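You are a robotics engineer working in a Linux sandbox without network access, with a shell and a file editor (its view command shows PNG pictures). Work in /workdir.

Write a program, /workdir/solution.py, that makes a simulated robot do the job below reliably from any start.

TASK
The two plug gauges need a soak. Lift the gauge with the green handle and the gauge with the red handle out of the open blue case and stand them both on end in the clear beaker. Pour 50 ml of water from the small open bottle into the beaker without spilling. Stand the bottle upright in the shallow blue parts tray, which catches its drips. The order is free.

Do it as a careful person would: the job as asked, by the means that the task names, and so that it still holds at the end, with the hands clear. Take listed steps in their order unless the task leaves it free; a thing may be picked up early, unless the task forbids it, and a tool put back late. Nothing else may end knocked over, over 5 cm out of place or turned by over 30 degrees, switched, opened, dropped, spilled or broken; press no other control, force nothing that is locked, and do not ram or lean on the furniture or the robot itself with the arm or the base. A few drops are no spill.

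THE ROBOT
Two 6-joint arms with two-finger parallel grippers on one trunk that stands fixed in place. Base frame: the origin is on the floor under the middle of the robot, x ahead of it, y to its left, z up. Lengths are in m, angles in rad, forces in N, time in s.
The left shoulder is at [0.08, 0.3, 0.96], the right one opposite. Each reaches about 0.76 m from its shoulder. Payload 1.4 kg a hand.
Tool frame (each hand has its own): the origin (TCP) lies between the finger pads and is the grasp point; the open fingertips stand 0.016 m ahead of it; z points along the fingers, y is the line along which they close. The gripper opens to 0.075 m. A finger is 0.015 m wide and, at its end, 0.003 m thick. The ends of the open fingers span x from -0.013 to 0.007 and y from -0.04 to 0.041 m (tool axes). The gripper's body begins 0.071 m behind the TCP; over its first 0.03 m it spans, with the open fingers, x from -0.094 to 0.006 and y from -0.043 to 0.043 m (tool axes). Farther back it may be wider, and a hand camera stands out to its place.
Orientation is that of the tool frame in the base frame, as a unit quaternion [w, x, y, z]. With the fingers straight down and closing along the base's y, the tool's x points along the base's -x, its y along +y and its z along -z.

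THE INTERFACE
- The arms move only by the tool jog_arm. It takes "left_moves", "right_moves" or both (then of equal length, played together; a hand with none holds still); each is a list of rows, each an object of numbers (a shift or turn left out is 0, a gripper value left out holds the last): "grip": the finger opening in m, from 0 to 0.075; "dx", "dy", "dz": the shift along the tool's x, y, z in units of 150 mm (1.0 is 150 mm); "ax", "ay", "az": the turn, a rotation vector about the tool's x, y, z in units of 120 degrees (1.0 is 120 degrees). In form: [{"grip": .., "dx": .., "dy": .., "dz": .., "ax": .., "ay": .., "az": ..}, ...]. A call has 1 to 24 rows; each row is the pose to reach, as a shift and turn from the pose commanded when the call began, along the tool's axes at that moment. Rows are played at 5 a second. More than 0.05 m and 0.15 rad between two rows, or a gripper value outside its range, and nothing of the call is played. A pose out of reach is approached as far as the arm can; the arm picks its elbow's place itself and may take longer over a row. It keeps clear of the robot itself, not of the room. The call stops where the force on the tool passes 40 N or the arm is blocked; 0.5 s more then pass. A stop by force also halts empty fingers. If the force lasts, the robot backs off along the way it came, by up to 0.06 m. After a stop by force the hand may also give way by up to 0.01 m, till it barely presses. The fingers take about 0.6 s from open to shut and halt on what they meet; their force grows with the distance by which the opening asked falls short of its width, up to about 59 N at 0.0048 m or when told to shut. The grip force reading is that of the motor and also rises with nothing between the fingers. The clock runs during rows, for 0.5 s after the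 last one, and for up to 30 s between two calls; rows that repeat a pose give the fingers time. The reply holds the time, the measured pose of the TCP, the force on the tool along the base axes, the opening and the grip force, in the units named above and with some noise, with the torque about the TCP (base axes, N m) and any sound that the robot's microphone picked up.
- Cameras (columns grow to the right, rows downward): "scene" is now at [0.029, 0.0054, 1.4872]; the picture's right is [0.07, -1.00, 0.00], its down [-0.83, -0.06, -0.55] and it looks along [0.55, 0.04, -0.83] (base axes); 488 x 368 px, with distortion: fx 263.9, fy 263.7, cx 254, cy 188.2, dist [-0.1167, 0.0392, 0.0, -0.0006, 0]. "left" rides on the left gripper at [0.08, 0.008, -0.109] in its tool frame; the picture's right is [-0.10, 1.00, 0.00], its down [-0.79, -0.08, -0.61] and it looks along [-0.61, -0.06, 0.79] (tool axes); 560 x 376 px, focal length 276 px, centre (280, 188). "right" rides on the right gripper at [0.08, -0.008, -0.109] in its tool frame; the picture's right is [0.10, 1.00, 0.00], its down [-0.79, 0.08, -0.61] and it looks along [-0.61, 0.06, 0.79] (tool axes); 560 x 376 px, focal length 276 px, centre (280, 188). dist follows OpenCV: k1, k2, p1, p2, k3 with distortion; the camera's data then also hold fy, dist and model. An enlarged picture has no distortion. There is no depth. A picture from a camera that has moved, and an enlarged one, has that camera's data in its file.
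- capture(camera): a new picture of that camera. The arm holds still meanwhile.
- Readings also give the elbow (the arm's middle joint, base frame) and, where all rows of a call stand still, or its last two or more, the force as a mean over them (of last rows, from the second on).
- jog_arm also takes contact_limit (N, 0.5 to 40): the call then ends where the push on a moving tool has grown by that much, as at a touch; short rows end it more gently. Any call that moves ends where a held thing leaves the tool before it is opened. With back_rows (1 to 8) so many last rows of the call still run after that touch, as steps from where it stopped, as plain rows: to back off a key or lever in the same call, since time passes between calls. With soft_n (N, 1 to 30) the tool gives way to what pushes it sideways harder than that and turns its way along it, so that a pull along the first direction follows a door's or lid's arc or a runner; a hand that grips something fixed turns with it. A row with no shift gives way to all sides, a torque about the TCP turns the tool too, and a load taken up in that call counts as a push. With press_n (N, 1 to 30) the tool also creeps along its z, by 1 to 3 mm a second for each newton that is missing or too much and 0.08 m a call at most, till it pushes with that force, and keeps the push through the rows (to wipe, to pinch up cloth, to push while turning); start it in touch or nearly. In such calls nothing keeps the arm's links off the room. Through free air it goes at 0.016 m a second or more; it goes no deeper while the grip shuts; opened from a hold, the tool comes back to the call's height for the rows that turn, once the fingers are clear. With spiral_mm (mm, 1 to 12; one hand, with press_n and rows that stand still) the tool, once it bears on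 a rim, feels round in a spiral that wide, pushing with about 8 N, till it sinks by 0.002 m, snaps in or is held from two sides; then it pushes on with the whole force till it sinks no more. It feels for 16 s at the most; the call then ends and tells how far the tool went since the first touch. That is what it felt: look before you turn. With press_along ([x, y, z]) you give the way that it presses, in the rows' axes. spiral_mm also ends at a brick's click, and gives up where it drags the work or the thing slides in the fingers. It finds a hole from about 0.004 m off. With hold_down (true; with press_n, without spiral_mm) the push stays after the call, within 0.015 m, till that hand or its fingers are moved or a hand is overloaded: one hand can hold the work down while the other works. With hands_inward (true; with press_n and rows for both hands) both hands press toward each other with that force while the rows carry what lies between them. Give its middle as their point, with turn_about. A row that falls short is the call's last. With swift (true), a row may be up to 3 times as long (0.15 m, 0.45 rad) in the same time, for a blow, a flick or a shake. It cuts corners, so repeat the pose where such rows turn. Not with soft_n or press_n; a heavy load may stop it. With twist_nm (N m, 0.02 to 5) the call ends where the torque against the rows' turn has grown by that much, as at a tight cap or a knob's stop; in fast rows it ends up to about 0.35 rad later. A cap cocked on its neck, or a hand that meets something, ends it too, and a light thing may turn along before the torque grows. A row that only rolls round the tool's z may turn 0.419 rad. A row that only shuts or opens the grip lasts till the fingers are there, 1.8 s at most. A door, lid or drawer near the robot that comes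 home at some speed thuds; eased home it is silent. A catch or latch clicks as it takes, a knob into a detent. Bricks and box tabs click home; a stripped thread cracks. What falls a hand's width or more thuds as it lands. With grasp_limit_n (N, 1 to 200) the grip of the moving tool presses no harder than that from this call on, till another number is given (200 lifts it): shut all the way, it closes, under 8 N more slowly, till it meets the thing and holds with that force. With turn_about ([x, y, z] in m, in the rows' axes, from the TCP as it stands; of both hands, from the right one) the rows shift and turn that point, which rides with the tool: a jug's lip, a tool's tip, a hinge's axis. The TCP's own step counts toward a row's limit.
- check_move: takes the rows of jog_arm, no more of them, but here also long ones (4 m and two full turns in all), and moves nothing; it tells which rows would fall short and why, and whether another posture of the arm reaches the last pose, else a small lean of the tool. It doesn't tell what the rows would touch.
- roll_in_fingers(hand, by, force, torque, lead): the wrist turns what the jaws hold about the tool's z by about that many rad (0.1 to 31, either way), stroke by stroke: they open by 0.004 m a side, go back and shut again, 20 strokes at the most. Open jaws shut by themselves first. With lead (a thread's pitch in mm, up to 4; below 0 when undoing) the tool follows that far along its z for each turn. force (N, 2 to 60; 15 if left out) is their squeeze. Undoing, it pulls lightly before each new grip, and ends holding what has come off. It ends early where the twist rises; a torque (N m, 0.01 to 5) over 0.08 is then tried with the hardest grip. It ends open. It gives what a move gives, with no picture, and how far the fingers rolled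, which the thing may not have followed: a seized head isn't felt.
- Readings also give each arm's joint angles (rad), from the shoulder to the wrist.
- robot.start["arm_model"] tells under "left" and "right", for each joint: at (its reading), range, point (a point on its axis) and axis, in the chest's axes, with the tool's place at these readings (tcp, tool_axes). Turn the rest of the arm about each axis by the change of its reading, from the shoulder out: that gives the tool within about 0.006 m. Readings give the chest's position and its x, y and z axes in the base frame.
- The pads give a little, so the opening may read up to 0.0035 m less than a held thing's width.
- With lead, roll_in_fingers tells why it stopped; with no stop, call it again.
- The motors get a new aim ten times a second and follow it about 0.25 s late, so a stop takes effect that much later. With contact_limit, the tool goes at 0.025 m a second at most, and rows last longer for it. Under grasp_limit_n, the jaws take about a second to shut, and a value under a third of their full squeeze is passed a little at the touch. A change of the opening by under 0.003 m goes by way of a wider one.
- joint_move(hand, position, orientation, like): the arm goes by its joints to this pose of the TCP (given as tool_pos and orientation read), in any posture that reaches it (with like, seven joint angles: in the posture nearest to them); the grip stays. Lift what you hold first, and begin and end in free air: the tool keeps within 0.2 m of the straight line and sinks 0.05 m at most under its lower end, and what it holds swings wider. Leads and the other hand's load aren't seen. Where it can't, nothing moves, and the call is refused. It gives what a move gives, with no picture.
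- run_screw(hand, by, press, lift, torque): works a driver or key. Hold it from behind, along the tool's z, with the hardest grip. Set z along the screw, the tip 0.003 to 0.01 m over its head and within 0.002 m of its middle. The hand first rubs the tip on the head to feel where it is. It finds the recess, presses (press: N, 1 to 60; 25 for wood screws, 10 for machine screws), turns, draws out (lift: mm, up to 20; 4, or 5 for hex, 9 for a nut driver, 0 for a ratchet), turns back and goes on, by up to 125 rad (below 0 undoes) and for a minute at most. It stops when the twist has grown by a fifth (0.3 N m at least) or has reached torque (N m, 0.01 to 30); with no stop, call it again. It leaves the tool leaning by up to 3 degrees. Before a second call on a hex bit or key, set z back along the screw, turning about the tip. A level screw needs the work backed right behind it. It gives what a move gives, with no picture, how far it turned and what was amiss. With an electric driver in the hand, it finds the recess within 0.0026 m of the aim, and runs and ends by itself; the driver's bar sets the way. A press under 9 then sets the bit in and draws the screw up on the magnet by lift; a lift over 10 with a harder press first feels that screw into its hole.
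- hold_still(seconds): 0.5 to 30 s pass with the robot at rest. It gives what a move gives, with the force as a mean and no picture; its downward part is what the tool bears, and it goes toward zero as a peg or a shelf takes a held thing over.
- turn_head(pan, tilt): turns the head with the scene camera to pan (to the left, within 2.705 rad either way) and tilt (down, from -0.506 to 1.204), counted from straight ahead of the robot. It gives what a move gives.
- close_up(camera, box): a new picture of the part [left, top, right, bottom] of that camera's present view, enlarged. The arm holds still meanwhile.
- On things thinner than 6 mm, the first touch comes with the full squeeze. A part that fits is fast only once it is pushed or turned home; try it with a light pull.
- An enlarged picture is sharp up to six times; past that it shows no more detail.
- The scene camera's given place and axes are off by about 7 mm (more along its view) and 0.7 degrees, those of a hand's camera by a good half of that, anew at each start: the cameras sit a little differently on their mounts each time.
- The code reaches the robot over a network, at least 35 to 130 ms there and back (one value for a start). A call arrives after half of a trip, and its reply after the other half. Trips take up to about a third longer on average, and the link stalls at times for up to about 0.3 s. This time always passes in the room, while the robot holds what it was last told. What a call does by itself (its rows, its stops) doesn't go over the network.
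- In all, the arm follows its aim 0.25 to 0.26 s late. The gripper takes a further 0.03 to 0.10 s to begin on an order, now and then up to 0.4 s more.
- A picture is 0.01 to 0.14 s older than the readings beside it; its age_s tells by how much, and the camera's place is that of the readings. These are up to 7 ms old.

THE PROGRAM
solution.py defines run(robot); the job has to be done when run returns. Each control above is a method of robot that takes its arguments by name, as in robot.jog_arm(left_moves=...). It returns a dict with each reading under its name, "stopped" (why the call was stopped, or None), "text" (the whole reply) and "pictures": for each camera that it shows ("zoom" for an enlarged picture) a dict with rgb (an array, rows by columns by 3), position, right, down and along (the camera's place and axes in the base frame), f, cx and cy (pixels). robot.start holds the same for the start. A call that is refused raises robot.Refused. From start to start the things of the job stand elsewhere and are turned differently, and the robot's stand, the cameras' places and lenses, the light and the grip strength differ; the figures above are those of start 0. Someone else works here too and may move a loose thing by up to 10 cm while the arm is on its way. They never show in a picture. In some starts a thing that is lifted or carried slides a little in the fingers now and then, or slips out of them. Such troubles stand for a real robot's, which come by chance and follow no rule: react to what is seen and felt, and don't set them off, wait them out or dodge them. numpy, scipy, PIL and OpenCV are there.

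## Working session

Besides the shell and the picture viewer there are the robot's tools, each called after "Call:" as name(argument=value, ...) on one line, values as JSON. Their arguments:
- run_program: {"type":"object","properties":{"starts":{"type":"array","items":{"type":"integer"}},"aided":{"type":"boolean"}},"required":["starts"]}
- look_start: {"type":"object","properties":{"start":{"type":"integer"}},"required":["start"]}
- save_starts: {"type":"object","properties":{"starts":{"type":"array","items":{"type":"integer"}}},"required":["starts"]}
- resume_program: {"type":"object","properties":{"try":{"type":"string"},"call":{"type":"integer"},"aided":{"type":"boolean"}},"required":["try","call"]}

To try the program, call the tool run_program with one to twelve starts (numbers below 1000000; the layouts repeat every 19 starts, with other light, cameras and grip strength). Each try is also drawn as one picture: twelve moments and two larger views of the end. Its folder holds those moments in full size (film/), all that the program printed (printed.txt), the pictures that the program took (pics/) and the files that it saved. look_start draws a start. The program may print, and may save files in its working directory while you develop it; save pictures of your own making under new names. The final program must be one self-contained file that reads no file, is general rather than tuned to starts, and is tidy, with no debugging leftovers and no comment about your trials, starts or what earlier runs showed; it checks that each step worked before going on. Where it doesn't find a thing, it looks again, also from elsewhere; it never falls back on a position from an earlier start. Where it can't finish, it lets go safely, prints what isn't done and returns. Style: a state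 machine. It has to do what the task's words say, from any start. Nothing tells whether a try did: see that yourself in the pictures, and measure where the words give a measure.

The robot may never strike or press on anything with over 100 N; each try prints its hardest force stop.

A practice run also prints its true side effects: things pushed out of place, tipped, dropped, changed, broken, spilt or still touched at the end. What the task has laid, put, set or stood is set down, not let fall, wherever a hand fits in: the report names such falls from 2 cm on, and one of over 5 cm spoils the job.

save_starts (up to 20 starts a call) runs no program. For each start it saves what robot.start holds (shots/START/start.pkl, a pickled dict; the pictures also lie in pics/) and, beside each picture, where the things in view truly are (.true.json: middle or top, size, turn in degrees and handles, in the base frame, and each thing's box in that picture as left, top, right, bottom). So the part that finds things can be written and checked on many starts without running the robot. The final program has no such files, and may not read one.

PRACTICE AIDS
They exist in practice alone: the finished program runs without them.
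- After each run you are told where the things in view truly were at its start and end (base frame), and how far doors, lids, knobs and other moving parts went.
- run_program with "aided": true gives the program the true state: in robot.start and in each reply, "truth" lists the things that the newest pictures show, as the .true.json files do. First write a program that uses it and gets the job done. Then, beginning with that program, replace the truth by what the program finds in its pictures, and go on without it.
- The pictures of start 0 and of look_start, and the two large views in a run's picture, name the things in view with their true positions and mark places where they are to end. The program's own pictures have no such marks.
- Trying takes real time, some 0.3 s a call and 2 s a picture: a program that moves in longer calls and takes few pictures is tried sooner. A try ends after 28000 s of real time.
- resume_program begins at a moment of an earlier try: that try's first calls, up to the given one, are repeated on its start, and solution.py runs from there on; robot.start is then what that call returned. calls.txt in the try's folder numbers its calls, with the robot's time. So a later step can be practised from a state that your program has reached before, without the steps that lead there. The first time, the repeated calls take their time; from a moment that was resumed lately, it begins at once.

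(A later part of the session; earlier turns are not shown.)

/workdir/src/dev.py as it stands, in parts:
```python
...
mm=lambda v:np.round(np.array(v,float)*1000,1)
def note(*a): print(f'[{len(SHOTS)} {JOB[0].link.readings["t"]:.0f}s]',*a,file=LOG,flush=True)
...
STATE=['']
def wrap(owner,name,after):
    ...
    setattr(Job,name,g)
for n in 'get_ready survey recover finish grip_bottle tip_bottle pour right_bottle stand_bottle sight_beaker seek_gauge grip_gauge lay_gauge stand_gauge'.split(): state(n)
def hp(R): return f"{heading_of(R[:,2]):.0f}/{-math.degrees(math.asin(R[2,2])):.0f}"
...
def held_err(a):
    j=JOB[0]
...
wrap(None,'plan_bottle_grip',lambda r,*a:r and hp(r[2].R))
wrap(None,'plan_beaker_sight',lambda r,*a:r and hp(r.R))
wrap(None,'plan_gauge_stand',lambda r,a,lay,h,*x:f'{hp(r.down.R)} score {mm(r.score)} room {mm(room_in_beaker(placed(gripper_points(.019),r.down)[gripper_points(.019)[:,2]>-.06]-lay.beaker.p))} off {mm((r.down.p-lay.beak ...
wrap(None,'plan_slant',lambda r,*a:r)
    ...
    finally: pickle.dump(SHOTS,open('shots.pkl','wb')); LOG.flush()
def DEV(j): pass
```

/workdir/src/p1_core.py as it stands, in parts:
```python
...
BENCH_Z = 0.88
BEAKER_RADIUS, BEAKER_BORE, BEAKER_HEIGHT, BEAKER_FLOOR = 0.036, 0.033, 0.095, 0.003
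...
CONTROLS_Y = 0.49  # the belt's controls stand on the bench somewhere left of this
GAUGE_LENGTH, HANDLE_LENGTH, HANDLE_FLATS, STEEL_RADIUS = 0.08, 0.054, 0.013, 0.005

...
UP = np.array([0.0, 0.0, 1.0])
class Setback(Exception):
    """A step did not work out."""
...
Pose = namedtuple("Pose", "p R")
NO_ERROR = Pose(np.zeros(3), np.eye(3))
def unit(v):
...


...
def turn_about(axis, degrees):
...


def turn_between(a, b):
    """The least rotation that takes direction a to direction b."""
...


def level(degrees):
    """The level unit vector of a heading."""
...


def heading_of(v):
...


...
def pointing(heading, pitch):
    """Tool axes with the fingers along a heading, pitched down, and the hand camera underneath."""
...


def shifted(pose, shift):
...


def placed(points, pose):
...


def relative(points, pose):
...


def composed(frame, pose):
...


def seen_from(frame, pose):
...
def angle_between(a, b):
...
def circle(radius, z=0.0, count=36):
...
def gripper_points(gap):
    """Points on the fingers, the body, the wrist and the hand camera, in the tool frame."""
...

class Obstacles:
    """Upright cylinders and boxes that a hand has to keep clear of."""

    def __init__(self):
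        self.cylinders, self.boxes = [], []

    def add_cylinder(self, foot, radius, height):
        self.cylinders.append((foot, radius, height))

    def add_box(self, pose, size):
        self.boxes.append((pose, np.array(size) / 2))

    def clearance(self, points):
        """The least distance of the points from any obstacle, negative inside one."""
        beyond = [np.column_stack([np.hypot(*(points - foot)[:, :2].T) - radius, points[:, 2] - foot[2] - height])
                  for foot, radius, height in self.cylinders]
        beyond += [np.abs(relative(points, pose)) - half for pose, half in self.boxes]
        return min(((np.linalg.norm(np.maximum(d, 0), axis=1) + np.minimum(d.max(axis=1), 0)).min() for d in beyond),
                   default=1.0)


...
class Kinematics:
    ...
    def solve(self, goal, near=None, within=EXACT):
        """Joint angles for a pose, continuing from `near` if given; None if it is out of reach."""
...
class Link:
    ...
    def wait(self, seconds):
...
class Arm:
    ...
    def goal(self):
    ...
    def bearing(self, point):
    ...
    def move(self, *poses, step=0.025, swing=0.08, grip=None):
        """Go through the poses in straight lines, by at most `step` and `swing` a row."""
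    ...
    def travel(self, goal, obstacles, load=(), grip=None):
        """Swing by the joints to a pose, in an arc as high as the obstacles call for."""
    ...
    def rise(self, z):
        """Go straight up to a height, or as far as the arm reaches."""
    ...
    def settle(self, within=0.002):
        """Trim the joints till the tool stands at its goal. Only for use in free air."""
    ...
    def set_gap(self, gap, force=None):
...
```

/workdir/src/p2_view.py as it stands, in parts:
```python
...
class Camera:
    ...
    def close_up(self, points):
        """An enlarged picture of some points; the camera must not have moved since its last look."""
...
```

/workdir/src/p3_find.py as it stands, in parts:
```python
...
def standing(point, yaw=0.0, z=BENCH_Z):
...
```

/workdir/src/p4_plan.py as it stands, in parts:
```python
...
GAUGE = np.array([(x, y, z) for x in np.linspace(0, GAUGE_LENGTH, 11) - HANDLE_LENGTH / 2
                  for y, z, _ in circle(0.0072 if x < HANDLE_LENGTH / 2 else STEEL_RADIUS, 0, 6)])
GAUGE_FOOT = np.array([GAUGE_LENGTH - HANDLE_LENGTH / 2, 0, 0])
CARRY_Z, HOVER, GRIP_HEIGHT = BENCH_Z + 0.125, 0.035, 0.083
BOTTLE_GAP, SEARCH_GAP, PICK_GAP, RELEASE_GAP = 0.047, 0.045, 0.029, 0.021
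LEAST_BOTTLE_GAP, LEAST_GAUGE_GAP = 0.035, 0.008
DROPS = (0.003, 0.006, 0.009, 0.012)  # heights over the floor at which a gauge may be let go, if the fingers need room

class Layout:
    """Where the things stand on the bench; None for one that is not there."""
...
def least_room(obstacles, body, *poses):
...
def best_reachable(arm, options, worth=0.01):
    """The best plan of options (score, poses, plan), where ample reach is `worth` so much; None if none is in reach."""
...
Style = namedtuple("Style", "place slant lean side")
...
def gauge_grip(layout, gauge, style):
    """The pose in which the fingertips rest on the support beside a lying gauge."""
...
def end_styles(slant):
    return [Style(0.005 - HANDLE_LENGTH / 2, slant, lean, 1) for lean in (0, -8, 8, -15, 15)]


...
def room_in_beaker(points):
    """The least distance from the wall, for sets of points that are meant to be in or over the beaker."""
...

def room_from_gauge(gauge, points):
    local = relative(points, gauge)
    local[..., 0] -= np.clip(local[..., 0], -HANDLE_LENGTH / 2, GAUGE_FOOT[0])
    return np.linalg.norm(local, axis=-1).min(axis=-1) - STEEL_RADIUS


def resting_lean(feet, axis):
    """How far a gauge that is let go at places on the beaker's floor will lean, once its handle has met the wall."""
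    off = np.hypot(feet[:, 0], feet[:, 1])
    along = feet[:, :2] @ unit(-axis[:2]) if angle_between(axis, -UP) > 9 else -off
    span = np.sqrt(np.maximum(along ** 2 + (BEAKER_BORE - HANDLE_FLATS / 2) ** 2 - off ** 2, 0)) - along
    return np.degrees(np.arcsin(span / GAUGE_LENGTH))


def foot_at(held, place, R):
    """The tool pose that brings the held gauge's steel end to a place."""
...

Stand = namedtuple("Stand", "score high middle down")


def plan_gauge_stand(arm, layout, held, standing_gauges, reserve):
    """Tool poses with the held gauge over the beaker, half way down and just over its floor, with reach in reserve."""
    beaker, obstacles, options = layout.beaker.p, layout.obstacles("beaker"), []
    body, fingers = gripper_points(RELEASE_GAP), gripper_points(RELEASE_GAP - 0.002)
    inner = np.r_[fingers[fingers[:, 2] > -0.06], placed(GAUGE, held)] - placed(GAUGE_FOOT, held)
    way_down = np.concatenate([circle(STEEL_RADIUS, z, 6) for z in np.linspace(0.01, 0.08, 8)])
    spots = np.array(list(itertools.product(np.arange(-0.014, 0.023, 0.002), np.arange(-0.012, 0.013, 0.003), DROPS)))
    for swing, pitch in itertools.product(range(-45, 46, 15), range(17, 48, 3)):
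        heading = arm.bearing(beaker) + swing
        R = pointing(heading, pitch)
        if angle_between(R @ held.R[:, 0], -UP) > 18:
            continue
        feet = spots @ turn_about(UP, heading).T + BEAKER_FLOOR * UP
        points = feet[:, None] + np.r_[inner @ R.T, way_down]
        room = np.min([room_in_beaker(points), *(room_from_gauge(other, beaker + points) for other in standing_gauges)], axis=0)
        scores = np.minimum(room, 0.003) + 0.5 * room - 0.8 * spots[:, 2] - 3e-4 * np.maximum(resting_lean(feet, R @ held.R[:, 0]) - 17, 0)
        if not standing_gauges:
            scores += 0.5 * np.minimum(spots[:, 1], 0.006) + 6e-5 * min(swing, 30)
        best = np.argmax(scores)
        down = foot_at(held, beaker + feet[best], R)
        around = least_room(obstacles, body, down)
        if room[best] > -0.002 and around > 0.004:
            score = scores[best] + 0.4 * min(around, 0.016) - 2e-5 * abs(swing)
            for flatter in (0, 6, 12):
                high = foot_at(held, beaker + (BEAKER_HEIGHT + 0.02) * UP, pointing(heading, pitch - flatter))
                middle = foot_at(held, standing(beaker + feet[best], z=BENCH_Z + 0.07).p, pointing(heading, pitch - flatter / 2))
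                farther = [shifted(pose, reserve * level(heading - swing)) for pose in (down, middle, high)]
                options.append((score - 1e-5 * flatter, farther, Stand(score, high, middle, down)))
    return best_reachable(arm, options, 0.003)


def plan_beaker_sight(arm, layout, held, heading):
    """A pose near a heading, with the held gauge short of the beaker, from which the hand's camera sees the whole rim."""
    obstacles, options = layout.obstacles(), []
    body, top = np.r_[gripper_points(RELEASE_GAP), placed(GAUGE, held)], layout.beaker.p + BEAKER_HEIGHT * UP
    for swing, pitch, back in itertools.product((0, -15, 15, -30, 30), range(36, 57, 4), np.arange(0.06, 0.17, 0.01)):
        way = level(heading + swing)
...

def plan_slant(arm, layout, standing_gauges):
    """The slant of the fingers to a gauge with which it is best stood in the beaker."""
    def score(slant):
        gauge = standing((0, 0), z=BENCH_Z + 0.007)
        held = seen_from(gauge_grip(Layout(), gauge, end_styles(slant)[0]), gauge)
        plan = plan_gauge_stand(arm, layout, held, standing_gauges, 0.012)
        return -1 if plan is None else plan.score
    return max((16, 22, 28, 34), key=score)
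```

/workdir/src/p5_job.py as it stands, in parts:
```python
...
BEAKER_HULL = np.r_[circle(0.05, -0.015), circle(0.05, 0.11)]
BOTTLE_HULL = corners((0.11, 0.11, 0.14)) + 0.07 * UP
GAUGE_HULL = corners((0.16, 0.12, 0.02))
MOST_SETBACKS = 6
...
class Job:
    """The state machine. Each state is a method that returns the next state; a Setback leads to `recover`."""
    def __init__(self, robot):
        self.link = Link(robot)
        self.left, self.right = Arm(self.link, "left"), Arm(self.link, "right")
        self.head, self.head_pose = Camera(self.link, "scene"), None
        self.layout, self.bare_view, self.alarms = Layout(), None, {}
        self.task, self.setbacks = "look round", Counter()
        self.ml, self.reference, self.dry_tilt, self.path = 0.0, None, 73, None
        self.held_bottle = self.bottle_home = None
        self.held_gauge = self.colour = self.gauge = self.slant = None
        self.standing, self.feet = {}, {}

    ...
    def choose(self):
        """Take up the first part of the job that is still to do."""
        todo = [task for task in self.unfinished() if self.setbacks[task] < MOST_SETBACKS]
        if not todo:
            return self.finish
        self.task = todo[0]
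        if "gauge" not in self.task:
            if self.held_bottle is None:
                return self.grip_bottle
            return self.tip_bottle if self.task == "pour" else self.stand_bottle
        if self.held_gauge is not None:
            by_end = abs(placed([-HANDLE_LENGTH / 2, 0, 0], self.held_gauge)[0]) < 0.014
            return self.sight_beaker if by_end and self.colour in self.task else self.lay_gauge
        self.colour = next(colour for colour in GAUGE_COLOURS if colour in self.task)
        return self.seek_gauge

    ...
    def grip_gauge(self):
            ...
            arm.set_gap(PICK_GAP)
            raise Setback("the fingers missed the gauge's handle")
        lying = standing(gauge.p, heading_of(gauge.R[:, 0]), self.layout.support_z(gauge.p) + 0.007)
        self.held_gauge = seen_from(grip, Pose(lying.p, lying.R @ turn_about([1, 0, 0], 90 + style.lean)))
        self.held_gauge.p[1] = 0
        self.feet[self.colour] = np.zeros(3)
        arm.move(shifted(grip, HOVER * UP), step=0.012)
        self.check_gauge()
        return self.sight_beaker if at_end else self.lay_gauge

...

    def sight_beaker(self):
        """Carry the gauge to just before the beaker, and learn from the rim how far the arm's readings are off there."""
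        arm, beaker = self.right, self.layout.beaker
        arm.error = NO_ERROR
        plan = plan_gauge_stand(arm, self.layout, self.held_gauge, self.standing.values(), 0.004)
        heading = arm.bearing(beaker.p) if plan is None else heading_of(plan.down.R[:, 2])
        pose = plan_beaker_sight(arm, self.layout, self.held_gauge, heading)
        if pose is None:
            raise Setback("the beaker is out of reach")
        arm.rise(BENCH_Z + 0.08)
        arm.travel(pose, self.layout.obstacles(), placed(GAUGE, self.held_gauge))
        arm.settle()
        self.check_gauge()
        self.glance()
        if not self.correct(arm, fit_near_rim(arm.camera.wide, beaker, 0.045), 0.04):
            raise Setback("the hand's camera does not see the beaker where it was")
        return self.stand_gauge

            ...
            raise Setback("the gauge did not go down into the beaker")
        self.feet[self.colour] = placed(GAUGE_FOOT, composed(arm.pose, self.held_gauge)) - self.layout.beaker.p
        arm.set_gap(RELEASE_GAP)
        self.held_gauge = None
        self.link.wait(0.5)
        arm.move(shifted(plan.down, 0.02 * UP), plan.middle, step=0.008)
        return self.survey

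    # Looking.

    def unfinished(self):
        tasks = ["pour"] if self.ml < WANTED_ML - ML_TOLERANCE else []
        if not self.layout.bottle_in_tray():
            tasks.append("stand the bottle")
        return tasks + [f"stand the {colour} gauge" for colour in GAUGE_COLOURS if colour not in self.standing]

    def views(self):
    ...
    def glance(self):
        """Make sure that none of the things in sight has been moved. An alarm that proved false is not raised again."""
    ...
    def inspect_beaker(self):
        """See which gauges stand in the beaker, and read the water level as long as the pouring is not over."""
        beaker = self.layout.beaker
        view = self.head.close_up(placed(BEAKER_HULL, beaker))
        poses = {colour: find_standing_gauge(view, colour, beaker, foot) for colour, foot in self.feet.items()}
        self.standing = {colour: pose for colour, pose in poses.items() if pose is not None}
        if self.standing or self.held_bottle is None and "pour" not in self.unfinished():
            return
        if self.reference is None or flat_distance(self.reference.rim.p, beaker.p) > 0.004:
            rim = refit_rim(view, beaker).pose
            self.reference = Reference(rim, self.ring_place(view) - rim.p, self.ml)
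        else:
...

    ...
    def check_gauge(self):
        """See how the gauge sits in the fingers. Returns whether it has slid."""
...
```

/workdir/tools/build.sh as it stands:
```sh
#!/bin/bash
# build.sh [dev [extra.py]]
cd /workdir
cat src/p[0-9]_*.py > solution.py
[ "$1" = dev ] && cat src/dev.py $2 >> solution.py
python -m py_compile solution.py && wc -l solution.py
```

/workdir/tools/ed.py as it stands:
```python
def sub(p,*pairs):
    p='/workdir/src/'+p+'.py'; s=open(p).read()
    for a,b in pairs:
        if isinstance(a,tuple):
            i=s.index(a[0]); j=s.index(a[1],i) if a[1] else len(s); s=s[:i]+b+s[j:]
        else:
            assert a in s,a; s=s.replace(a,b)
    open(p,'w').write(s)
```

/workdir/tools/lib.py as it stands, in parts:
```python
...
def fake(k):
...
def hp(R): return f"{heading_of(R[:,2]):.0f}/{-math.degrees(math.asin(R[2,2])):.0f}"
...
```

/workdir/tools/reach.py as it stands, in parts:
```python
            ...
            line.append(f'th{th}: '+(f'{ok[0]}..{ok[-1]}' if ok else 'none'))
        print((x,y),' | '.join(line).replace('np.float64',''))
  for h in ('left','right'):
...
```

```bash
cd /workdir && cat > /tmp/e3.py <<'EOF'
exec(open('/workdir/tools/ed.py').read())
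sub('p1_core',
('GAUGE_LENGTH, HANDLE_LENGTH, HANDLE_FLATS, STEEL_RADIUS = 0.08, 0.054, 0.013, 0.005','GAUGE_LENGTH, HANDLE_LENGTH, HANDLE_FLATS, HANDLE_RADIUS, STEEL_RADIUS = 0.08, 0.054, 0.013, 0.0072, 0.005'),
('''class Obstacles:''','''def depth_out(beyond):
    """The distance from a body, negative inside it, given how far a point lies beyond each of its square faces."""
    return np.linalg.norm(np.maximum(beyond, 0), axis=-1) + np.minimum(beyond.max(axis=-1), 0)


class Obstacles:'''),
(('        return min(((np.linalg.norm(np.maximum(d, 0)','\n\n\n# ----'),'        return min((depth_out(d).min() for d in beyond), default=1.0)'),
)
sub('p4_plan',
('circle(0.0072 if x','circle(HANDLE_RADIUS if x'),
('0.047, 0.045, 0.029, 0.021','0.047, 0.045, 0.029, 0.019'),
('DROPS = (0.003, 0.006, 0.009, 0.012)','DROPS = (0.004, 0.007, 0.01, 0.013)'),
('Style(0.005 - HANDLE_LENGTH / 2, slant','Style(0.0025 - HANDLE_LENGTH / 2, slant'),
(('def room_from_gauge','def resting_lean'),'''def room_from_gauge(gauge, points):
    x, y, z = np.moveaxis(relative(points, gauge), -1, 0)
    across = np.hypot(y, z) - np.where(x < HANDLE_LENGTH / 2, HANDLE_RADIUS, STEEL_RADIUS)
    return depth_out(np.stack([across, -HANDLE_LENGTH / 2 - x], axis=-1)).min(axis=-1)


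'''),
(('Stand = namedtuple','def plan_slant'),'''Stand = namedtuple("Stand", "score high middle down")


def plan_gauge_stand(arm, layout, held, standing_gauges, reserve):
    """Tool poses with the held gauge over the beaker, half way down and just over its floor, with reach in reserve.

    The first gauge is put to one side and leant away from the hand, so that it leaves room for the second.
    """
    beaker, obstacles, options = layout.beaker.p, layout.obstacles("beaker"), []
    body = gripper_points(RELEASE_GAP)
    inner = np.r_[body[(body[:, 2] > -0.04) & (body[:, 0] > -0.012)], placed(GAUGE, held)] - placed(GAUGE_FOOT, held)
    way_down = np.concatenate([circle(STEEL_RADIUS, z, 6) for z in np.linspace(0.01, 0.07, 7)])
    spots = np.array(list(itertools.product(np.arange(-0.014, 0.015, 0.002), np.arange(-0.0125, 0.013, 0.0025), DROPS)))
    for swing, pitch in itertools.product(range(-45, 46, 15), range(17, 48, 3)):
        heading = arm.bearing(beaker) + swing
        R = pointing(heading, pitch)
        axis = R @ held.R[:, 0]
        if angle_between(axis, -UP) > 18:
            continue
        feet = spots @ turn_about(UP, heading).T + BEAKER_FLOOR * UP
        points = feet[:, None] + np.r_[inner @ R.T, way_down]
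        room = np.min([room_in_beaker(points), *(room_from_gauge(other, beaker + points) for other in standing_gauges)], axis=0)
        scores = np.minimum(room, 0.0075) + 0.1 * room - 0.15 * spots[:, 2] - 2e-4 * np.maximum(resting_lean(feet, axis) - 19, 0)
        if not standing_gauges:
            scores += 0.5 * np.minimum(spots[:, 1], 0.0075) + 0.012 * min(-axis @ level(heading), 0.2) + 3e-5 * min(swing, 30)
        best = np.argmax(scores)
        down = foot_at(held, beaker + feet[best], R)
        around = least_room(obstacles, body, down)
        if room[best] > 0.001 and around > 0.004:
            score = scores[best] + 0.4 * min(around, 0.016) - 1e-5 * abs(swing)
            for flatter in (0, 6, 12):
                high = foot_at(held, beaker + (BEAKER_HEIGHT + 0.025) * UP, pointing(heading, pitch - flatter))
                middle = foot_at(held, standing(beaker + feet[best], z=BENCH_Z + 0.065).p, pointing(heading, pitch - flatter / 3))
                farther = [shifted(pose, reserve * level(heading - swing)) for pose in (down, middle, high)]
                options.append((score - 1e-5 * flatter, farther, Stand(score, high, middle, down)))
    return best_reachable(arm, options, 0.002)


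'''))
EOF
python /tmp/e3.py && cat > /tmp/t24.py <<'EOF'
exec(open('/workdir/tools/lib.py').read())
for k,far in [(2,0),(9,0),(17,0),(18,0),(4,0),(10,0),(10,.015),(13,0),(13,.015),(13,.03),(13,.045)]:
    s,T,L,A,lay=fake(k); lay.bottle=standing(lay.tray.p); t0=time.time(); o=f'{k:2d} {far}'; st=[]
    lay.beaker=shifted(lay.beaker,far*level(A.bearing(lay.beaker.p)))
    for n in range(2):
        sl=plan_slant(A,lay,st); G=standing((.44,-.28),100,.887); held=seen_from(gauge_grip(Layout(),G,end_styles(sl)[0]),G)
        r=plan_gauge_stand(A,lay,held,st,.004)
        if r is None: o+=' None'; break
        g=composed(r.down,held); ft=placed(GAUGE_FOOT,g); rest=resting_lean((ft-lay.beaker.p)[None],g.R[:,0])[0]
        fg=gripper_points(.019); P=placed(np.r_[fg[fg[:,2]>-.06],placed(GAUGE,held)],r.down)
        o+=f" | sl{sl} {hp(r.down.R)} fl{hp(r.high.R)[-3:]} room {room_in_beaker(P-lay.beaker.p)*1000:.1f} {[round(room_from_gauge(x,P)*1000,1) for x in st]} lean {angle_between(g.R[:,0],-UP):.0f} rest {rest:.0f} foot {np.round((ft-lay.beaker.p)@turn_about(UP,heading_of(r.down.R[:,2]))*1000)} elbow {A.kinematics.solve(r.down)[2]:.2f}"
        if angle_between(g.R[:,0],-UP)<7: rest=0.01
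        ax=unit(g.R[:,0]*[1,1,0])*math.sin(math.radians(rest))-UP*math.cos(math.radians(rest)); ft[2]=.883+.005*math.sin(math.radians(rest))
        st.append(Pose(ft-ax*GAUGE_FOOT[0],turn_between([1,0,0],ax)))
    print(o.replace('np.float64',''),f'{time.time()-t0:.1f}s')
EOF
python /tmp/t24.py
```

```text
 2 0 | sl34 67/44 fl/38 room 7.2 [] lean 10 rest 23 foot [-6.  8. 16.] elbow 1.37 | sl34 -8/35 fl/29 room 7.4 [(7.9)] lean 1 rest 30 foot [14.  0. 10.] elbow 1.37 18.8s
 9 0 | sl34 77/44 fl/38 room 7.2 [] lean 10 rest 23 foot [-6.  8. 16.] elbow 1.41 | sl34 2/35 fl/35 room 7.4 [(7.9)] lean 1 rest 30 foot [14.  0. 10.] elbow 1.41 19.4s
17 0 | sl34 49/44 fl/32 room 7.2 [] lean 10 rest 23 foot [-6.  8. 16.] elbow 0.95 | sl34 49/44 fl/32 room 6.4 [(6.4)] lean 10 rest 25 foot [-8. -8. 16.] elbow 0.92 20.9s
18 0 | sl34 52/44 fl/32 room 7.2 [] lean 10 rest 23 foot [-6.  7. 16.] elbow 0.68 | sl28 37/38 fl/26 room 5.1 [(6.8)] lean 10 rest 21 foot [ -4. -10.  16.] elbow 1.03 21.6s
 4 0 | sl28 31/38 fl/26 room 7.5 [] lean 10 rest 21 foot [-2.  5. 16.] elbow 0.67 | sl28 31/38 fl/26 room 5.1 [(5.5)] lean 10 rest 21 foot [ -4. -10.  16.] elbow 0.70 26.5s
10 0 | sl22 53/32 fl/20 room 5.8 [] lean 10 rest 19 foot [-0.  5. 16.] elbow 0.85 | sl22 38/32 fl/20 room 4.6 [(5.2)] lean 10 rest 22 foot [-4. -7. 16.] elbow 0.95 29.3s
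10 0.015 | sl22 53/32 fl/20 room 5.8 [] lean 10 rest 19 foot [-0.  5. 16.] elbow 0.64 | sl22 38/32 fl/20 room 4.6 [(5.2)] lean 10 rest 22 foot [-4. -7. 16.] elbow 0.77 30.3s
13 0 | sl16 52/26 fl/14 room 3.2 [] lean 10 rest 19 foot [ 0.  8. 16.] elbow 0.80 | sl16 37/26 fl/14 room 3.6 [(3.5)] lean 10 rest 21 foot [-2. -5. 16.] elbow 0.87 27.7s
13 0.015 | sl16 37/26 fl/14 room 3.2 [] lean 10 rest 19 foot [ 0.  7. 16.] elbow 0.63 | sl22 37/26 fl/14 room 3.3 [(3.3)] lean 4 rest 23 foot [ 0. -5. 16.] elbow 0.75 30.1s
13 0.03 | sl16 37/23 fl/11 room 2.7 [] lean 7 rest 26 foot [ 4.  7. 16.] elbow 0.54 | sl22 37/23 fl/11 room 3.0 [(3.7)] lean 1 rest 31 foot [12. -7. 16.] elbow 0.53 31.1s
13 0.045 None 11.3s
```

```bash
cd /workdir && cat > /tmp/e4.py <<'EOF'
exec(open('/workdir/tools/ed.py').read())
sub('p4_plan',
('DROPS = (0.004, 0.007, 0.01, 0.013)','DROPS = (0.005, 0.009, 0.013, 0.016)'),
('range(17, 48, 3)','range(14, 48, 3)'),
('''        scores = np.minimum(room, 0.0075) + 0.1 * room - 0.15 * spots[:, 2] - 2e-4 * np.maximum(resting_lean(feet, axis) - 19, 0)
''','''        scores = np.interp(room, (-0.03, 0.004, 0.0075, 0.03), (-0.06, 0.008, 0.0115, 0.014))
        scores -= np.interp(spots[:, 2], (0, 0.013, 0.016), (0, 0.002, 0.005)) + 2e-4 * np.maximum(resting_lean(feet, axis) - 19, 0)
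'''),
('"score high middle down"','"score high middle low down"'),
('''                farther = [shifted(pose, reserve * level(heading - swing)) for pose in (down, middle, high)]
                options.append((score - 1e-5 * flatter, farther, Stand(score, high, middle, down)))''',
'''                farther = [shifted(pose, reserve * level(heading - swing)) for pose in (down, low, middle, high)]
                options.append((score - 1e-5 * flatter, farther, Stand(score, high, middle, low, down)))'''),
('''            for flatter in (0, 6, 12):
''','''            low = shifted(down, (0.027 - spots[best, 2]) * UP)
            for flatter in (0, 6, 12):
'''),
)
sub('p5_job',
('self.sight_beaker if by_end','self.carry_gauge if by_end'),
('self.sight_beaker if at_end','self.carry_gauge if at_end'),
('GAUGE_HULL = corners','OVER_BEAKER = np.r_[circle(0.04, 0.07), circle(0.04, 0.19)]\nGAUGE_HULL = corners'),
('self.standing, self.feet = {}, {}','self.standing, self.feet, self.bare_close_up = {}, {}, None'),
(('    def sight_beaker(self):','    # Looking.'),'''    def carry_gauge(self):
        """Carry the gauge to over the beaker."""
        arm = self.right
        arm.error = NO_ERROR
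        plan = plan_gauge_stand(arm, self.layout, self.held_gauge, self.standing.values(), 0)
        if plan is None:
            return self.grip_anew
        arm.rise(BENCH_Z + 0.08)
        before = shifted(plan.high, 0.01 * UP - 0.02 * plan.high.R[:, 2] * [1, 1, 0])
        arm.travel(before, self.layout.obstacles(), placed(GAUGE, self.held_gauge))
        arm.move(plan.high)
        arm.settle()
        self.check_gauge()
        self.aim_gauge(0.04)
        return self.stand_gauge

    def stand_gauge(self):
        """Lower the gauge into the beaker, steel end first, and let it go on the floor."""
        arm = self.right
        plan = plan_gauge_stand(arm, self.layout, self.held_gauge, self.standing.values(), 0.004)
        if plan is None:
            return self.grip_anew
        for pose in (plan.high, plan.middle):
            arm.move(pose, step=0.012)
            arm.settle()
            if self.check_gauge():
                raise Setback("the gauge has slid in the fingers")
            self.aim_gauge(0.015)
        arm.move(plan.middle, plan.low, step=0.008)
        arm.settle(0.001)
        if self.check_gauge():
            raise Setback("the gauge has slid in the fingers")
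        self.glance()
        arm.move(plan.down, step=0.005)
        if arm.pose.p[2] - plan.down.p[2] > 0.008:
            raise Setback("the gauge did not go down into the beaker")
        self.feet[self.colour] = placed(GAUGE_FOOT, composed(arm.pose, self.held_gauge)) - self.layout.beaker.p
        arm.set_gap(RELEASE_GAP)
        self.held_gauge = None
        self.link.wait(0.5)
        arm.move(plan.low, plan.middle, step=0.008)
        return self.survey

    def grip_anew(self):
        print("The gauge sits badly in the fingers; it is laid down to be gripped anew.")
        self.setbacks[self.task] += 1
        return self.lay_gauge if self.setbacks[self.task] < MOST_SETBACKS else self.survey

'''),
('''        beaker = self.layout.beaker
        view = self.head.close_up(placed(BEAKER_HULL, beaker))
''','''        beaker = self.layout.beaker
        view, self.bare_close_up = (self.head.close_up(placed(hull, beaker)) for hull in (BEAKER_HULL, OVER_BEAKER))
'''),
)
s=open('/workdir/src/dev.py').read()
s=s.replace('sight_beaker seek_gauge','carry_gauge seek_gauge')
s=s.replace("wrap(None,'plan_beaker_sight',lambda r,*a:r and hp(r.R))\n","")
open('/workdir/src/dev.py','w').write(s)
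open('/workdir/src/x_aim.py','w').write('''
def DEV(j):
    j.setbacks['pour']=j.setbacks['stand the bottle']=99
def aim_gauge(self,within):
    arm=self.right; b=self.layout.beaker
    self.glance(); st=STATE[0]; STATE[0]='aim'
    self.head.close_up(placed(OVER_BEAKER,b))
    d=held_err(arm)/1000; note('aim',hp(arm.pose.R),mm(d),'tracking',mm(arm.pose.p-arm.goal.p))
    if arm.pose.p[2]<1.05: STATE[0]='rimzoom'; arm.camera.close_up(placed(circle(.045,.095),b))
    STATE[0]=st
    arm.error=Pose(arm.error.p-d,arm.error.R)
Job.aim_gauge=aim_gauge
''')
EOF
python /tmp/e4.py && tools/build.sh dev src/x_aim.py
```

```text
1793 solution.py
```

Call:
run_program(starts=[1,4,10,13,17,18], aided=true)

```text
start 1: the program ran to its end; ended at 270 s after 208 calls; force stops 0; side effects: none; picture: runs/016_start1/film.png
truly, at the start (base frame, m): green plug gauge middle [0.541, -0.15, 0.89], turned 180.0 degrees; sample beaker middle [0.46, 0.067, 0.927], turned -81.0 degrees; red plug gauge middle [0.491, -0.15, 0.89], turned 180.0 degrees; small water bottle middle [0.579, 0.091, 0.95], turned -14.0 degrees; parts tray top [0.43, 0.208, 0.884], turned 173.0 degrees; blue parts tray middle [0.43, 0.208, 0.889], turned 173.0 degrees; water bottle cap middle [0.45, 0.45, 0.887], turned -180.0 degrees; gauge case catch middle [0.449, -0.128, 0.905], slid to 0.022 (shut 0.0, open 0.022); blue gauge case middle [0.519, -0.15, 0.894], turned -180.0 degrees; gauge case lid middle [0.606, -0.151, 0.971], turned to 105.0 degrees (shut 0.0, open 105.0); belt speed dial middle [0.545, 0.59, 0.946], turned to 0.0 degrees (shut -90.0, open 90.0)
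truly, at the end (base frame, m): green plug gauge middle [0.473, 0.052, 0.924], turned 41.0 degrees; sample beaker middle [0.46, 0.059, 0.927], turned -84.0 degrees; red plug gauge middle [0.458, 0.063, 0.918], turned 120.0 degrees; small water bottle middle [0.579, 0.091, 0.95], turned -14.0 degrees; parts tray top [0.43, 0.208, 0.884], turned 173.0 degrees; belt emergency stop middle [0.455, 0.59, 0.961], slid to 0.0 (shut 0.0, open 0.008); water bottle cap middle [0.45, 0.45, 0.887], turned -180.0 degrees; belt speed dial middle [0.545, 0.59, 0.946], turned to 0.0 degrees (shut -90.0, open 90.0); blue parts tray middle [0.43, 0.208, 0.889], turned 173.0 degrees; right lane switch middle [0.545, 0.685, 0.943], turned to 0.0 degrees (shut -45.0, open 45.0)
truly, parts that move: gauge case catch slides from 0 (shut) to 22 (open) mm: 22 at the start, 22 to 22 on the way, 22 at the end; gauge case lid turns from 0 (shut) to 105 (open) degrees: 105 at the start, 105 to 105 on the way, 105 at the end; belt speed dial turns from -90 (shut) to 90 (open) degrees: 0 at the start, 0 to 0 on the way, 0 at the end; belt emergency stop slides from 0 (shut) to 8 (open) mm: 0 at the start, 0 to 0 on the way, 0 at the end; right lane switch turns from -45 (shut) to 45 (open) degrees: 0 at the start, 0 to 0 on the way, 0 at the end
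0 ml are in the beaker. Not done: pour, stand the bottle.

start 4: the program ran to its end; ended at 340 s after 256 calls; force stops 0; side effects: none; picture: runs/016_start4/film.png
truly, at the start (base frame, m): green plug gauge middle [0.591, -0.2, 0.89], turned 180.0 degrees; sample beaker middle [0.61, 0.029, 0.927], turned -43.0 degrees; red plug gauge middle [0.541, -0.2, 0.89], turned 180.0 degrees; small water bottle middle [0.615, 0.133, 0.95], turned -118.0 degrees; parts tray top [0.461, 0.14, 0.884], turned 84.0 degrees; blue parts tray middle [0.461, 0.14, 0.889], turned 84.0 degrees; gauge case catch middle [0.499, -0.178, 0.905], slid to 0.022 (shut 0.0, open 0.022); blue gauge case middle [0.569, -0.2, 0.894], turned -180.0 degrees; belt emergency stop middle [0.505, 0.54, 0.961], slid to 0.0 (shut 0.0, open 0.008); gauge case lid middle [0.656, -0.201, 0.971], turned to 105.0 degrees (shut 0.0, open 105.0); belt speed dial middle [0.595, 0.54, 0.946], turned to 0.0 degrees (shut -90.0, open 90.0); right lane switch middle [0.595, 0.635, 0.943], turned to 0.0 degrees (shut -45.0, open 45.0)
truly, at the end (base frame, m): green plug gauge middle [0.604, 0.025, 0.921], turned -31.0 degrees; sample beaker middle [0.61, 0.029, 0.927], turned -43.0 degrees; red plug gauge middle [0.612, 0.037, 0.919], turned 92.0 degrees; small water bottle middle [0.615, 0.133, 0.95], turned -118.0 degrees; parts tray top [0.461, 0.14, 0.884], turned 84.0 degrees; belt emergency stop middle [0.505, 0.54, 0.961], slid to 0.0 (shut 0.0, open 0.008); water bottle cap middle [0.5, 0.4, 0.887], turned -180.0 degrees; belt speed dial middle [0.595, 0.54, 0.946], turned to 0.0 degrees (shut -90.0, open 90.0); right lane switch middle [0.595, 0.635, 0.943], turned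 to 0.0 degrees (shut -45.0, open 45.0); gauge case catch middle [0.499, -0.178, 0.905], slid to 0.022 (shut 0.0, open 0.022)
truly, parts that move: gauge case catch slides from 0 (shut) to 22 (open) mm: 22 at the start, 22 to 22 on the way, 22 at the end; belt emergency stop slides from 0 (shut) to 8 (open) mm: 0 at the start, 0 to 0 on the way, 0 at the end; gauge case lid turns from 0 (shut) to 105 (open) degrees: 105 at the start, 105 to 105 on the way, 105 at the end; belt speed dial turns from -90 (shut) to 90 (open) degrees: 0 at the start, 0 to 0 on the way, 0 at the end; right lane switch turns from -45 (shut) to 45 (open) degrees: 0 at the start, 0 to 0 on the way, 0 at the end
Setback in 'stand the red gauge': the gauge is not where it was
Setback in 'stand the green gauge': the right arm stopped short: stopped in row 2 (right hand): the held thing left the tool; the commanded pose is now the measured one
0 ml are in the beaker. Not done: pour, stand the bottle.

start 10: the program ran to its end; ended at 300 s after 219 calls; force stops 0; side effects: none; picture: runs/016_start10/film.png
truly, at the start (base frame, m): green plug gauge middle [0.591, -0.1, 0.89], turned 180.0 degrees; sample beaker middle [0.574, 0.095, 0.927], turned -62.0 degrees; red plug gauge middle [0.541, -0.1, 0.89], turned 180.0 degrees; small water bottle middle [0.575, 0.377, 0.95], turned 160.0 degrees; parts tray top [0.465, 0.241, 0.884], turned 176.0 degrees; blue parts tray middle [0.465, 0.241, 0.889], turned 176.0 degrees; water bottle cap middle [0.5, 0.5, 0.887], turned -180.0 degrees; gauge case catch middle [0.499, -0.078, 0.905], slid to 0.022 (shut 0.0, open 0.022); blue gauge case middle [0.569, -0.1, 0.894], turned -180.0 degrees; belt emergency stop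 middle [0.505, 0.64, 0.961], slid to 0.0 (shut 0.0, open 0.008); gauge case lid middle [0.656, -0.101, 0.971], turned to 105.0 degrees (shut 0.0, open 105.0); belt speed dial middle [0.595, 0.64, 0.946], turned to 0.0 degrees (shut -90.0, open 90.0)
truly, at the end (base frame, m): green plug gauge middle [0.581, 0.083, 0.918], turned 128.0 degrees; sample beaker middle [0.575, 0.09, 0.927], turned -59.0 degrees; red plug gauge middle [0.571, 0.092, 0.918], turned 128.0 degrees; small water bottle middle [0.575, 0.377, 0.95], turned 160.0 degrees; parts tray top [0.465, 0.241, 0.884], turned 176.0 degrees; water bottle cap middle [0.5, 0.5, 0.887], turned -180.0 degrees; belt emergency stop middle [0.505, 0.64, 0.961], slid to 0.0 (shut 0.0, open 0.008); blue parts tray middle [0.465, 0.241, 0.889], turned 176.0 degrees; belt speed dial middle [0.595, 0.64, 0.946], turned to 0.0 degrees (shut -90.0, open 90.0)
truly, parts that move: gauge case catch slides from 0 (shut) to 22 (open) mm: 22 at the start, 22 to 22 on the way, 22 at the end; belt emergency stop slides from 0 (shut) to 8 (open) mm: 0 at the start, 0 to 0 on the way, 0 at the end; gauge case lid turns from 0 (shut) to 105 (open) degrees: 105 at the start, 105 to 105 on the way, 105 at the end; belt speed dial turns from -90 (shut) to 90 (open) degrees: 0 at the start, 0 to 0 on the way, 0 at the end
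Setback in 'stand the green gauge': the gauge slipped out of the fingers
Setback in 'look round': the right arm stopped short: stopped in row 1 (right hand): the held thing left the tool; the commanded pose is now the measured one
0 ml are in the beaker. Not done: pour, stand the bottle.

start 13: the program ran to its end; ended at 273 s after 198 calls; force stops 0; side effects: none; picture: runs/016_start13/film.png
truly, at the start (base frame, m): green plug gauge middle [0.541, -0.1, 0.89], turned 180.0 degrees; sample beaker middle [0.601, 0.108, 0.927], turned -99.0 degrees; red plug gauge middle [0.491, -0.1, 0.89], turned 180.0 degrees; small water bottle middle [0.605, 0.271, 0.95], turned -53.0 degrees; parts tray top [0.458, 0.126, 0.884], turned -163.0 degrees; blue parts tray middle [0.458, 0.126, 0.889], turned -163.0 degrees; water bottle cap middle [0.45, 0.5, 0.887], turned -180.0 degrees; gauge case catch middle [0.449, -0.078, 0.905], slid to 0.022 (shut 0.0, open 0.022); blue gauge case middle [0.519, -0.1, 0.894], turned -180.0 degrees; gauge case lid middle [0.606, -0.101, 0.971], turned to 105.0 degrees (shut 0.0, open 105.0); belt emergency stop middle [0.455, 0.64, 0.961], slid to 0.0 (shut 0.0, open 0.008); belt speed dial middle [0.545, 0.64, 0.946], turned to 0.0 degrees (shut -90.0, open 90.0)
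truly, at the end (base frame, m): green plug gauge middle [0.606, 0.106, 0.924], turned 97.0 degrees; sample beaker middle [0.596, 0.11, 0.927], turned -101.0 degrees; red plug gauge middle [0.598, 0.125, 0.924], turned 117.0 degrees; small water bottle middle [0.605, 0.271, 0.95], turned -53.0 degrees; parts tray top [0.458, 0.126, 0.884], turned -163.0 degrees; water bottle cap middle [0.45, 0.5, 0.887], turned -180.0 degrees; belt emergency stop middle [0.455, 0.64, 0.961], slid to 0.0 (shut 0.0, open 0.008); belt speed dial middle [0.545, 0.64, 0.946], turned to 0.0 degrees (shut -90.0, open 90.0); right lane switch middle [0.545, 0.735, 0.943], turned to 0.0 degrees (shut -45.0, open 45.0)
truly, parts that move: gauge case catch slides from 0 (shut) to 22 (open) mm: 22 at the start, 22 to 22 on the way, 22 at the end; gauge case lid turns from 0 (shut) to 105 (open) degrees: 105 at the start, 105 to 105 on the way, 105 at the end; belt emergency stop slides from 0 (shut) to 8 (open) mm: 0 at the start, 0 to 0 on the way, 0 at the end; belt speed dial turns from -90 (shut) to 90 (open) degrees: 0 at the start, 0 to 0 on the way, 0 at the end; right lane switch turns from -45 (shut) to 45 (open) degrees: 0 at the start, 0 to 0 on the way, 0 at the end
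0 ml are in the beaker. Not done: pour, stand the bottle.

start 17: the program ran to its end; ended at 265 s after 195 calls; force stops 0; side effects: none; picture: runs/016_start17/film.png
truly, at the start (base frame, m): green plug gauge middle [0.541, -0.15, 0.89], turned 180.0 degrees; sample beaker middle [0.552, 0.027, 0.927], turned 94.0 degrees; red plug gauge middle [0.491, -0.15, 0.89], turned 180.0 degrees; small water bottle middle [0.468, 0.308, 0.95], turned 7.0 degrees; parts tray top [0.429, 0.16, 0.884], turned 163.0 degrees; blue parts tray middle [0.429, 0.16, 0.889], turned 163.0 degrees; water bottle cap middle [0.45, 0.45, 0.887], turned -180.0 degrees; gauge case catch middle [0.449, -0.128, 0.905], slid to 0.022 (shut 0.0, open 0.022); blue gauge case middle [0.519, -0.15, 0.894], turned -180.0 degrees; gauge case lid middle [0.606, -0.151, 0.971], turned to 105.0 degrees (shut 0.0, open 105.0); belt speed dial middle [0.545, 0.59, 0.946], turned to 0.0 degrees (shut -90.0, open 90.0)
truly, at the end (base frame, m): green plug gauge middle [0.551, 0.049, 0.924], turned 125.0 degrees; sample beaker middle [0.552, 0.027, 0.927], turned 94.0 degrees; red plug gauge middle [0.552, 0.028, 0.918], turned 144.0 degrees; small water bottle middle [0.468, 0.308, 0.95], turned 7.0 degrees; parts tray top [0.429, 0.16, 0.884], turned 163.0 degrees; water bottle cap middle [0.45, 0.45, 0.887], turned -180.0 degrees; belt emergency stop middle [0.455, 0.59, 0.961], slid to 0.0 (shut 0.0, open 0.008); belt speed dial middle [0.545, 0.59, 0.946], turned to 0.0 degrees (shut -90.0, open 90.0); blue parts tray middle [0.429, 0.16, 0.889], turned 163.0 degrees; right lane switch middle [0.545, 0.685, 0.943], turned to 0.0 degrees (shut -45.0, open 45.0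); gauge case catch middle [0.45, -0.127, 0.905], slid to 0.022 (shut 0.0, open 0.022)
truly, parts that move: gauge case catch slides from 0 (shut) to 22 (open) mm: 22 at the start, 22 to 22 on the way, 22 at the end; gauge case lid turns from 0 (shut) to 105 (open) degrees: 105 at the start, 105 to 105 on the way, 105 at the end; belt speed dial turns from -90 (shut) to 90 (open) degrees: 0 at the start, 0 to 0 on the way, 0 at the end; belt emergency stop slides from 0 (shut) to 8 (open) mm: 0 at the start, 0 to 0 on the way, 0 at the end; right lane switch turns from -45 (shut) to 45 (open) degrees: 0 at the start, 0 to 0 on the way, 0 at the end
0 ml are in the beaker. Not done: pour, stand the bottle.

start 18: the program ran to its end; ended at 262 s after 210 calls; force stops 0; side effects: none; picture: runs/016_start18/film.png
truly, at the start (base frame, m): green plug gauge middle [0.541, -0.15, 0.89], turned 180.0 degrees; sample beaker middle [0.552, 0.065, 0.927], turned -107.0 degrees; red plug gauge middle [0.491, -0.15, 0.89], turned 180.0 degrees; small water bottle middle [0.575, 0.16, 0.95], turned -31.0 degrees; parts tray top [0.431, 0.211, 0.884], turned -108.0 degrees; blue parts tray middle [0.431, 0.211, 0.889], turned -108.0 degrees; water bottle cap middle [0.45, 0.45, 0.887], turned -180.0 degrees; gauge case catch middle [0.449, -0.128, 0.905], slid to 0.022 (shut 0.0, open 0.022); blue gauge case middle [0.519, -0.15, 0.894], turned -180.0 degrees; gauge case lid middle [0.606, -0.151, 0.971], turned to 105.0 degrees (shut 0.0, open 105.0); belt speed dial middle [0.545, 0.59, 0.946], turned to 0.0 degrees (shut -90.0, open 90.0)
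truly, at the end (base frame, m): green plug gauge middle [0.555, 0.05, 0.918], turned 126.0 degrees; sample beaker middle [0.554, 0.059, 0.927], turned -103.0 degrees; red plug gauge middle [0.551, 0.064, 0.918], turned 99.0 degrees; small water bottle middle [0.575, 0.16, 0.95], turned -31.0 degrees; parts tray top [0.431, 0.211, 0.884], turned -108.0 degrees; water bottle cap middle [0.45, 0.45, 0.887], turned -180.0 degrees; belt emergency stop middle [0.455, 0.59, 0.961], slid to 0.0 (shut 0.0, open 0.008); belt speed dial middle [0.545, 0.59, 0.946], turned to 0.0 degrees (shut -90.0, open 90.0); blue parts tray middle [0.431, 0.211, 0.889], turned -108.0 degrees; right lane switch middle [0.545, 0.685, 0.943], turned to 0.0 degrees (shut -45.0, open 45.0)
truly, parts that move: gauge case catch slides from 0 (shut) to 22 (open) mm: 22 at the start, 22 to 22 on the way, 22 at the end; gauge case lid turns from 0 (shut) to 105 (open) degrees: 105 at the start, 105 to 105 on the way, 105 at the end; belt speed dial turns from -90 (shut) to 90 (open) degrees: 0 at the start, 0 to 0 on the way, 0 at the end; right lane switch turns from -45 (shut) to 45 (open) degrees: 0 at the start, 0 to 0 on the way, 0 at the end; belt emergency stop slides from 0 (shut) to 8 (open) mm: 0 at the start, 0 to 0 on the way, 0 at the end
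0 ml are in the beaker. Not done: pour, stand the bottle.
```

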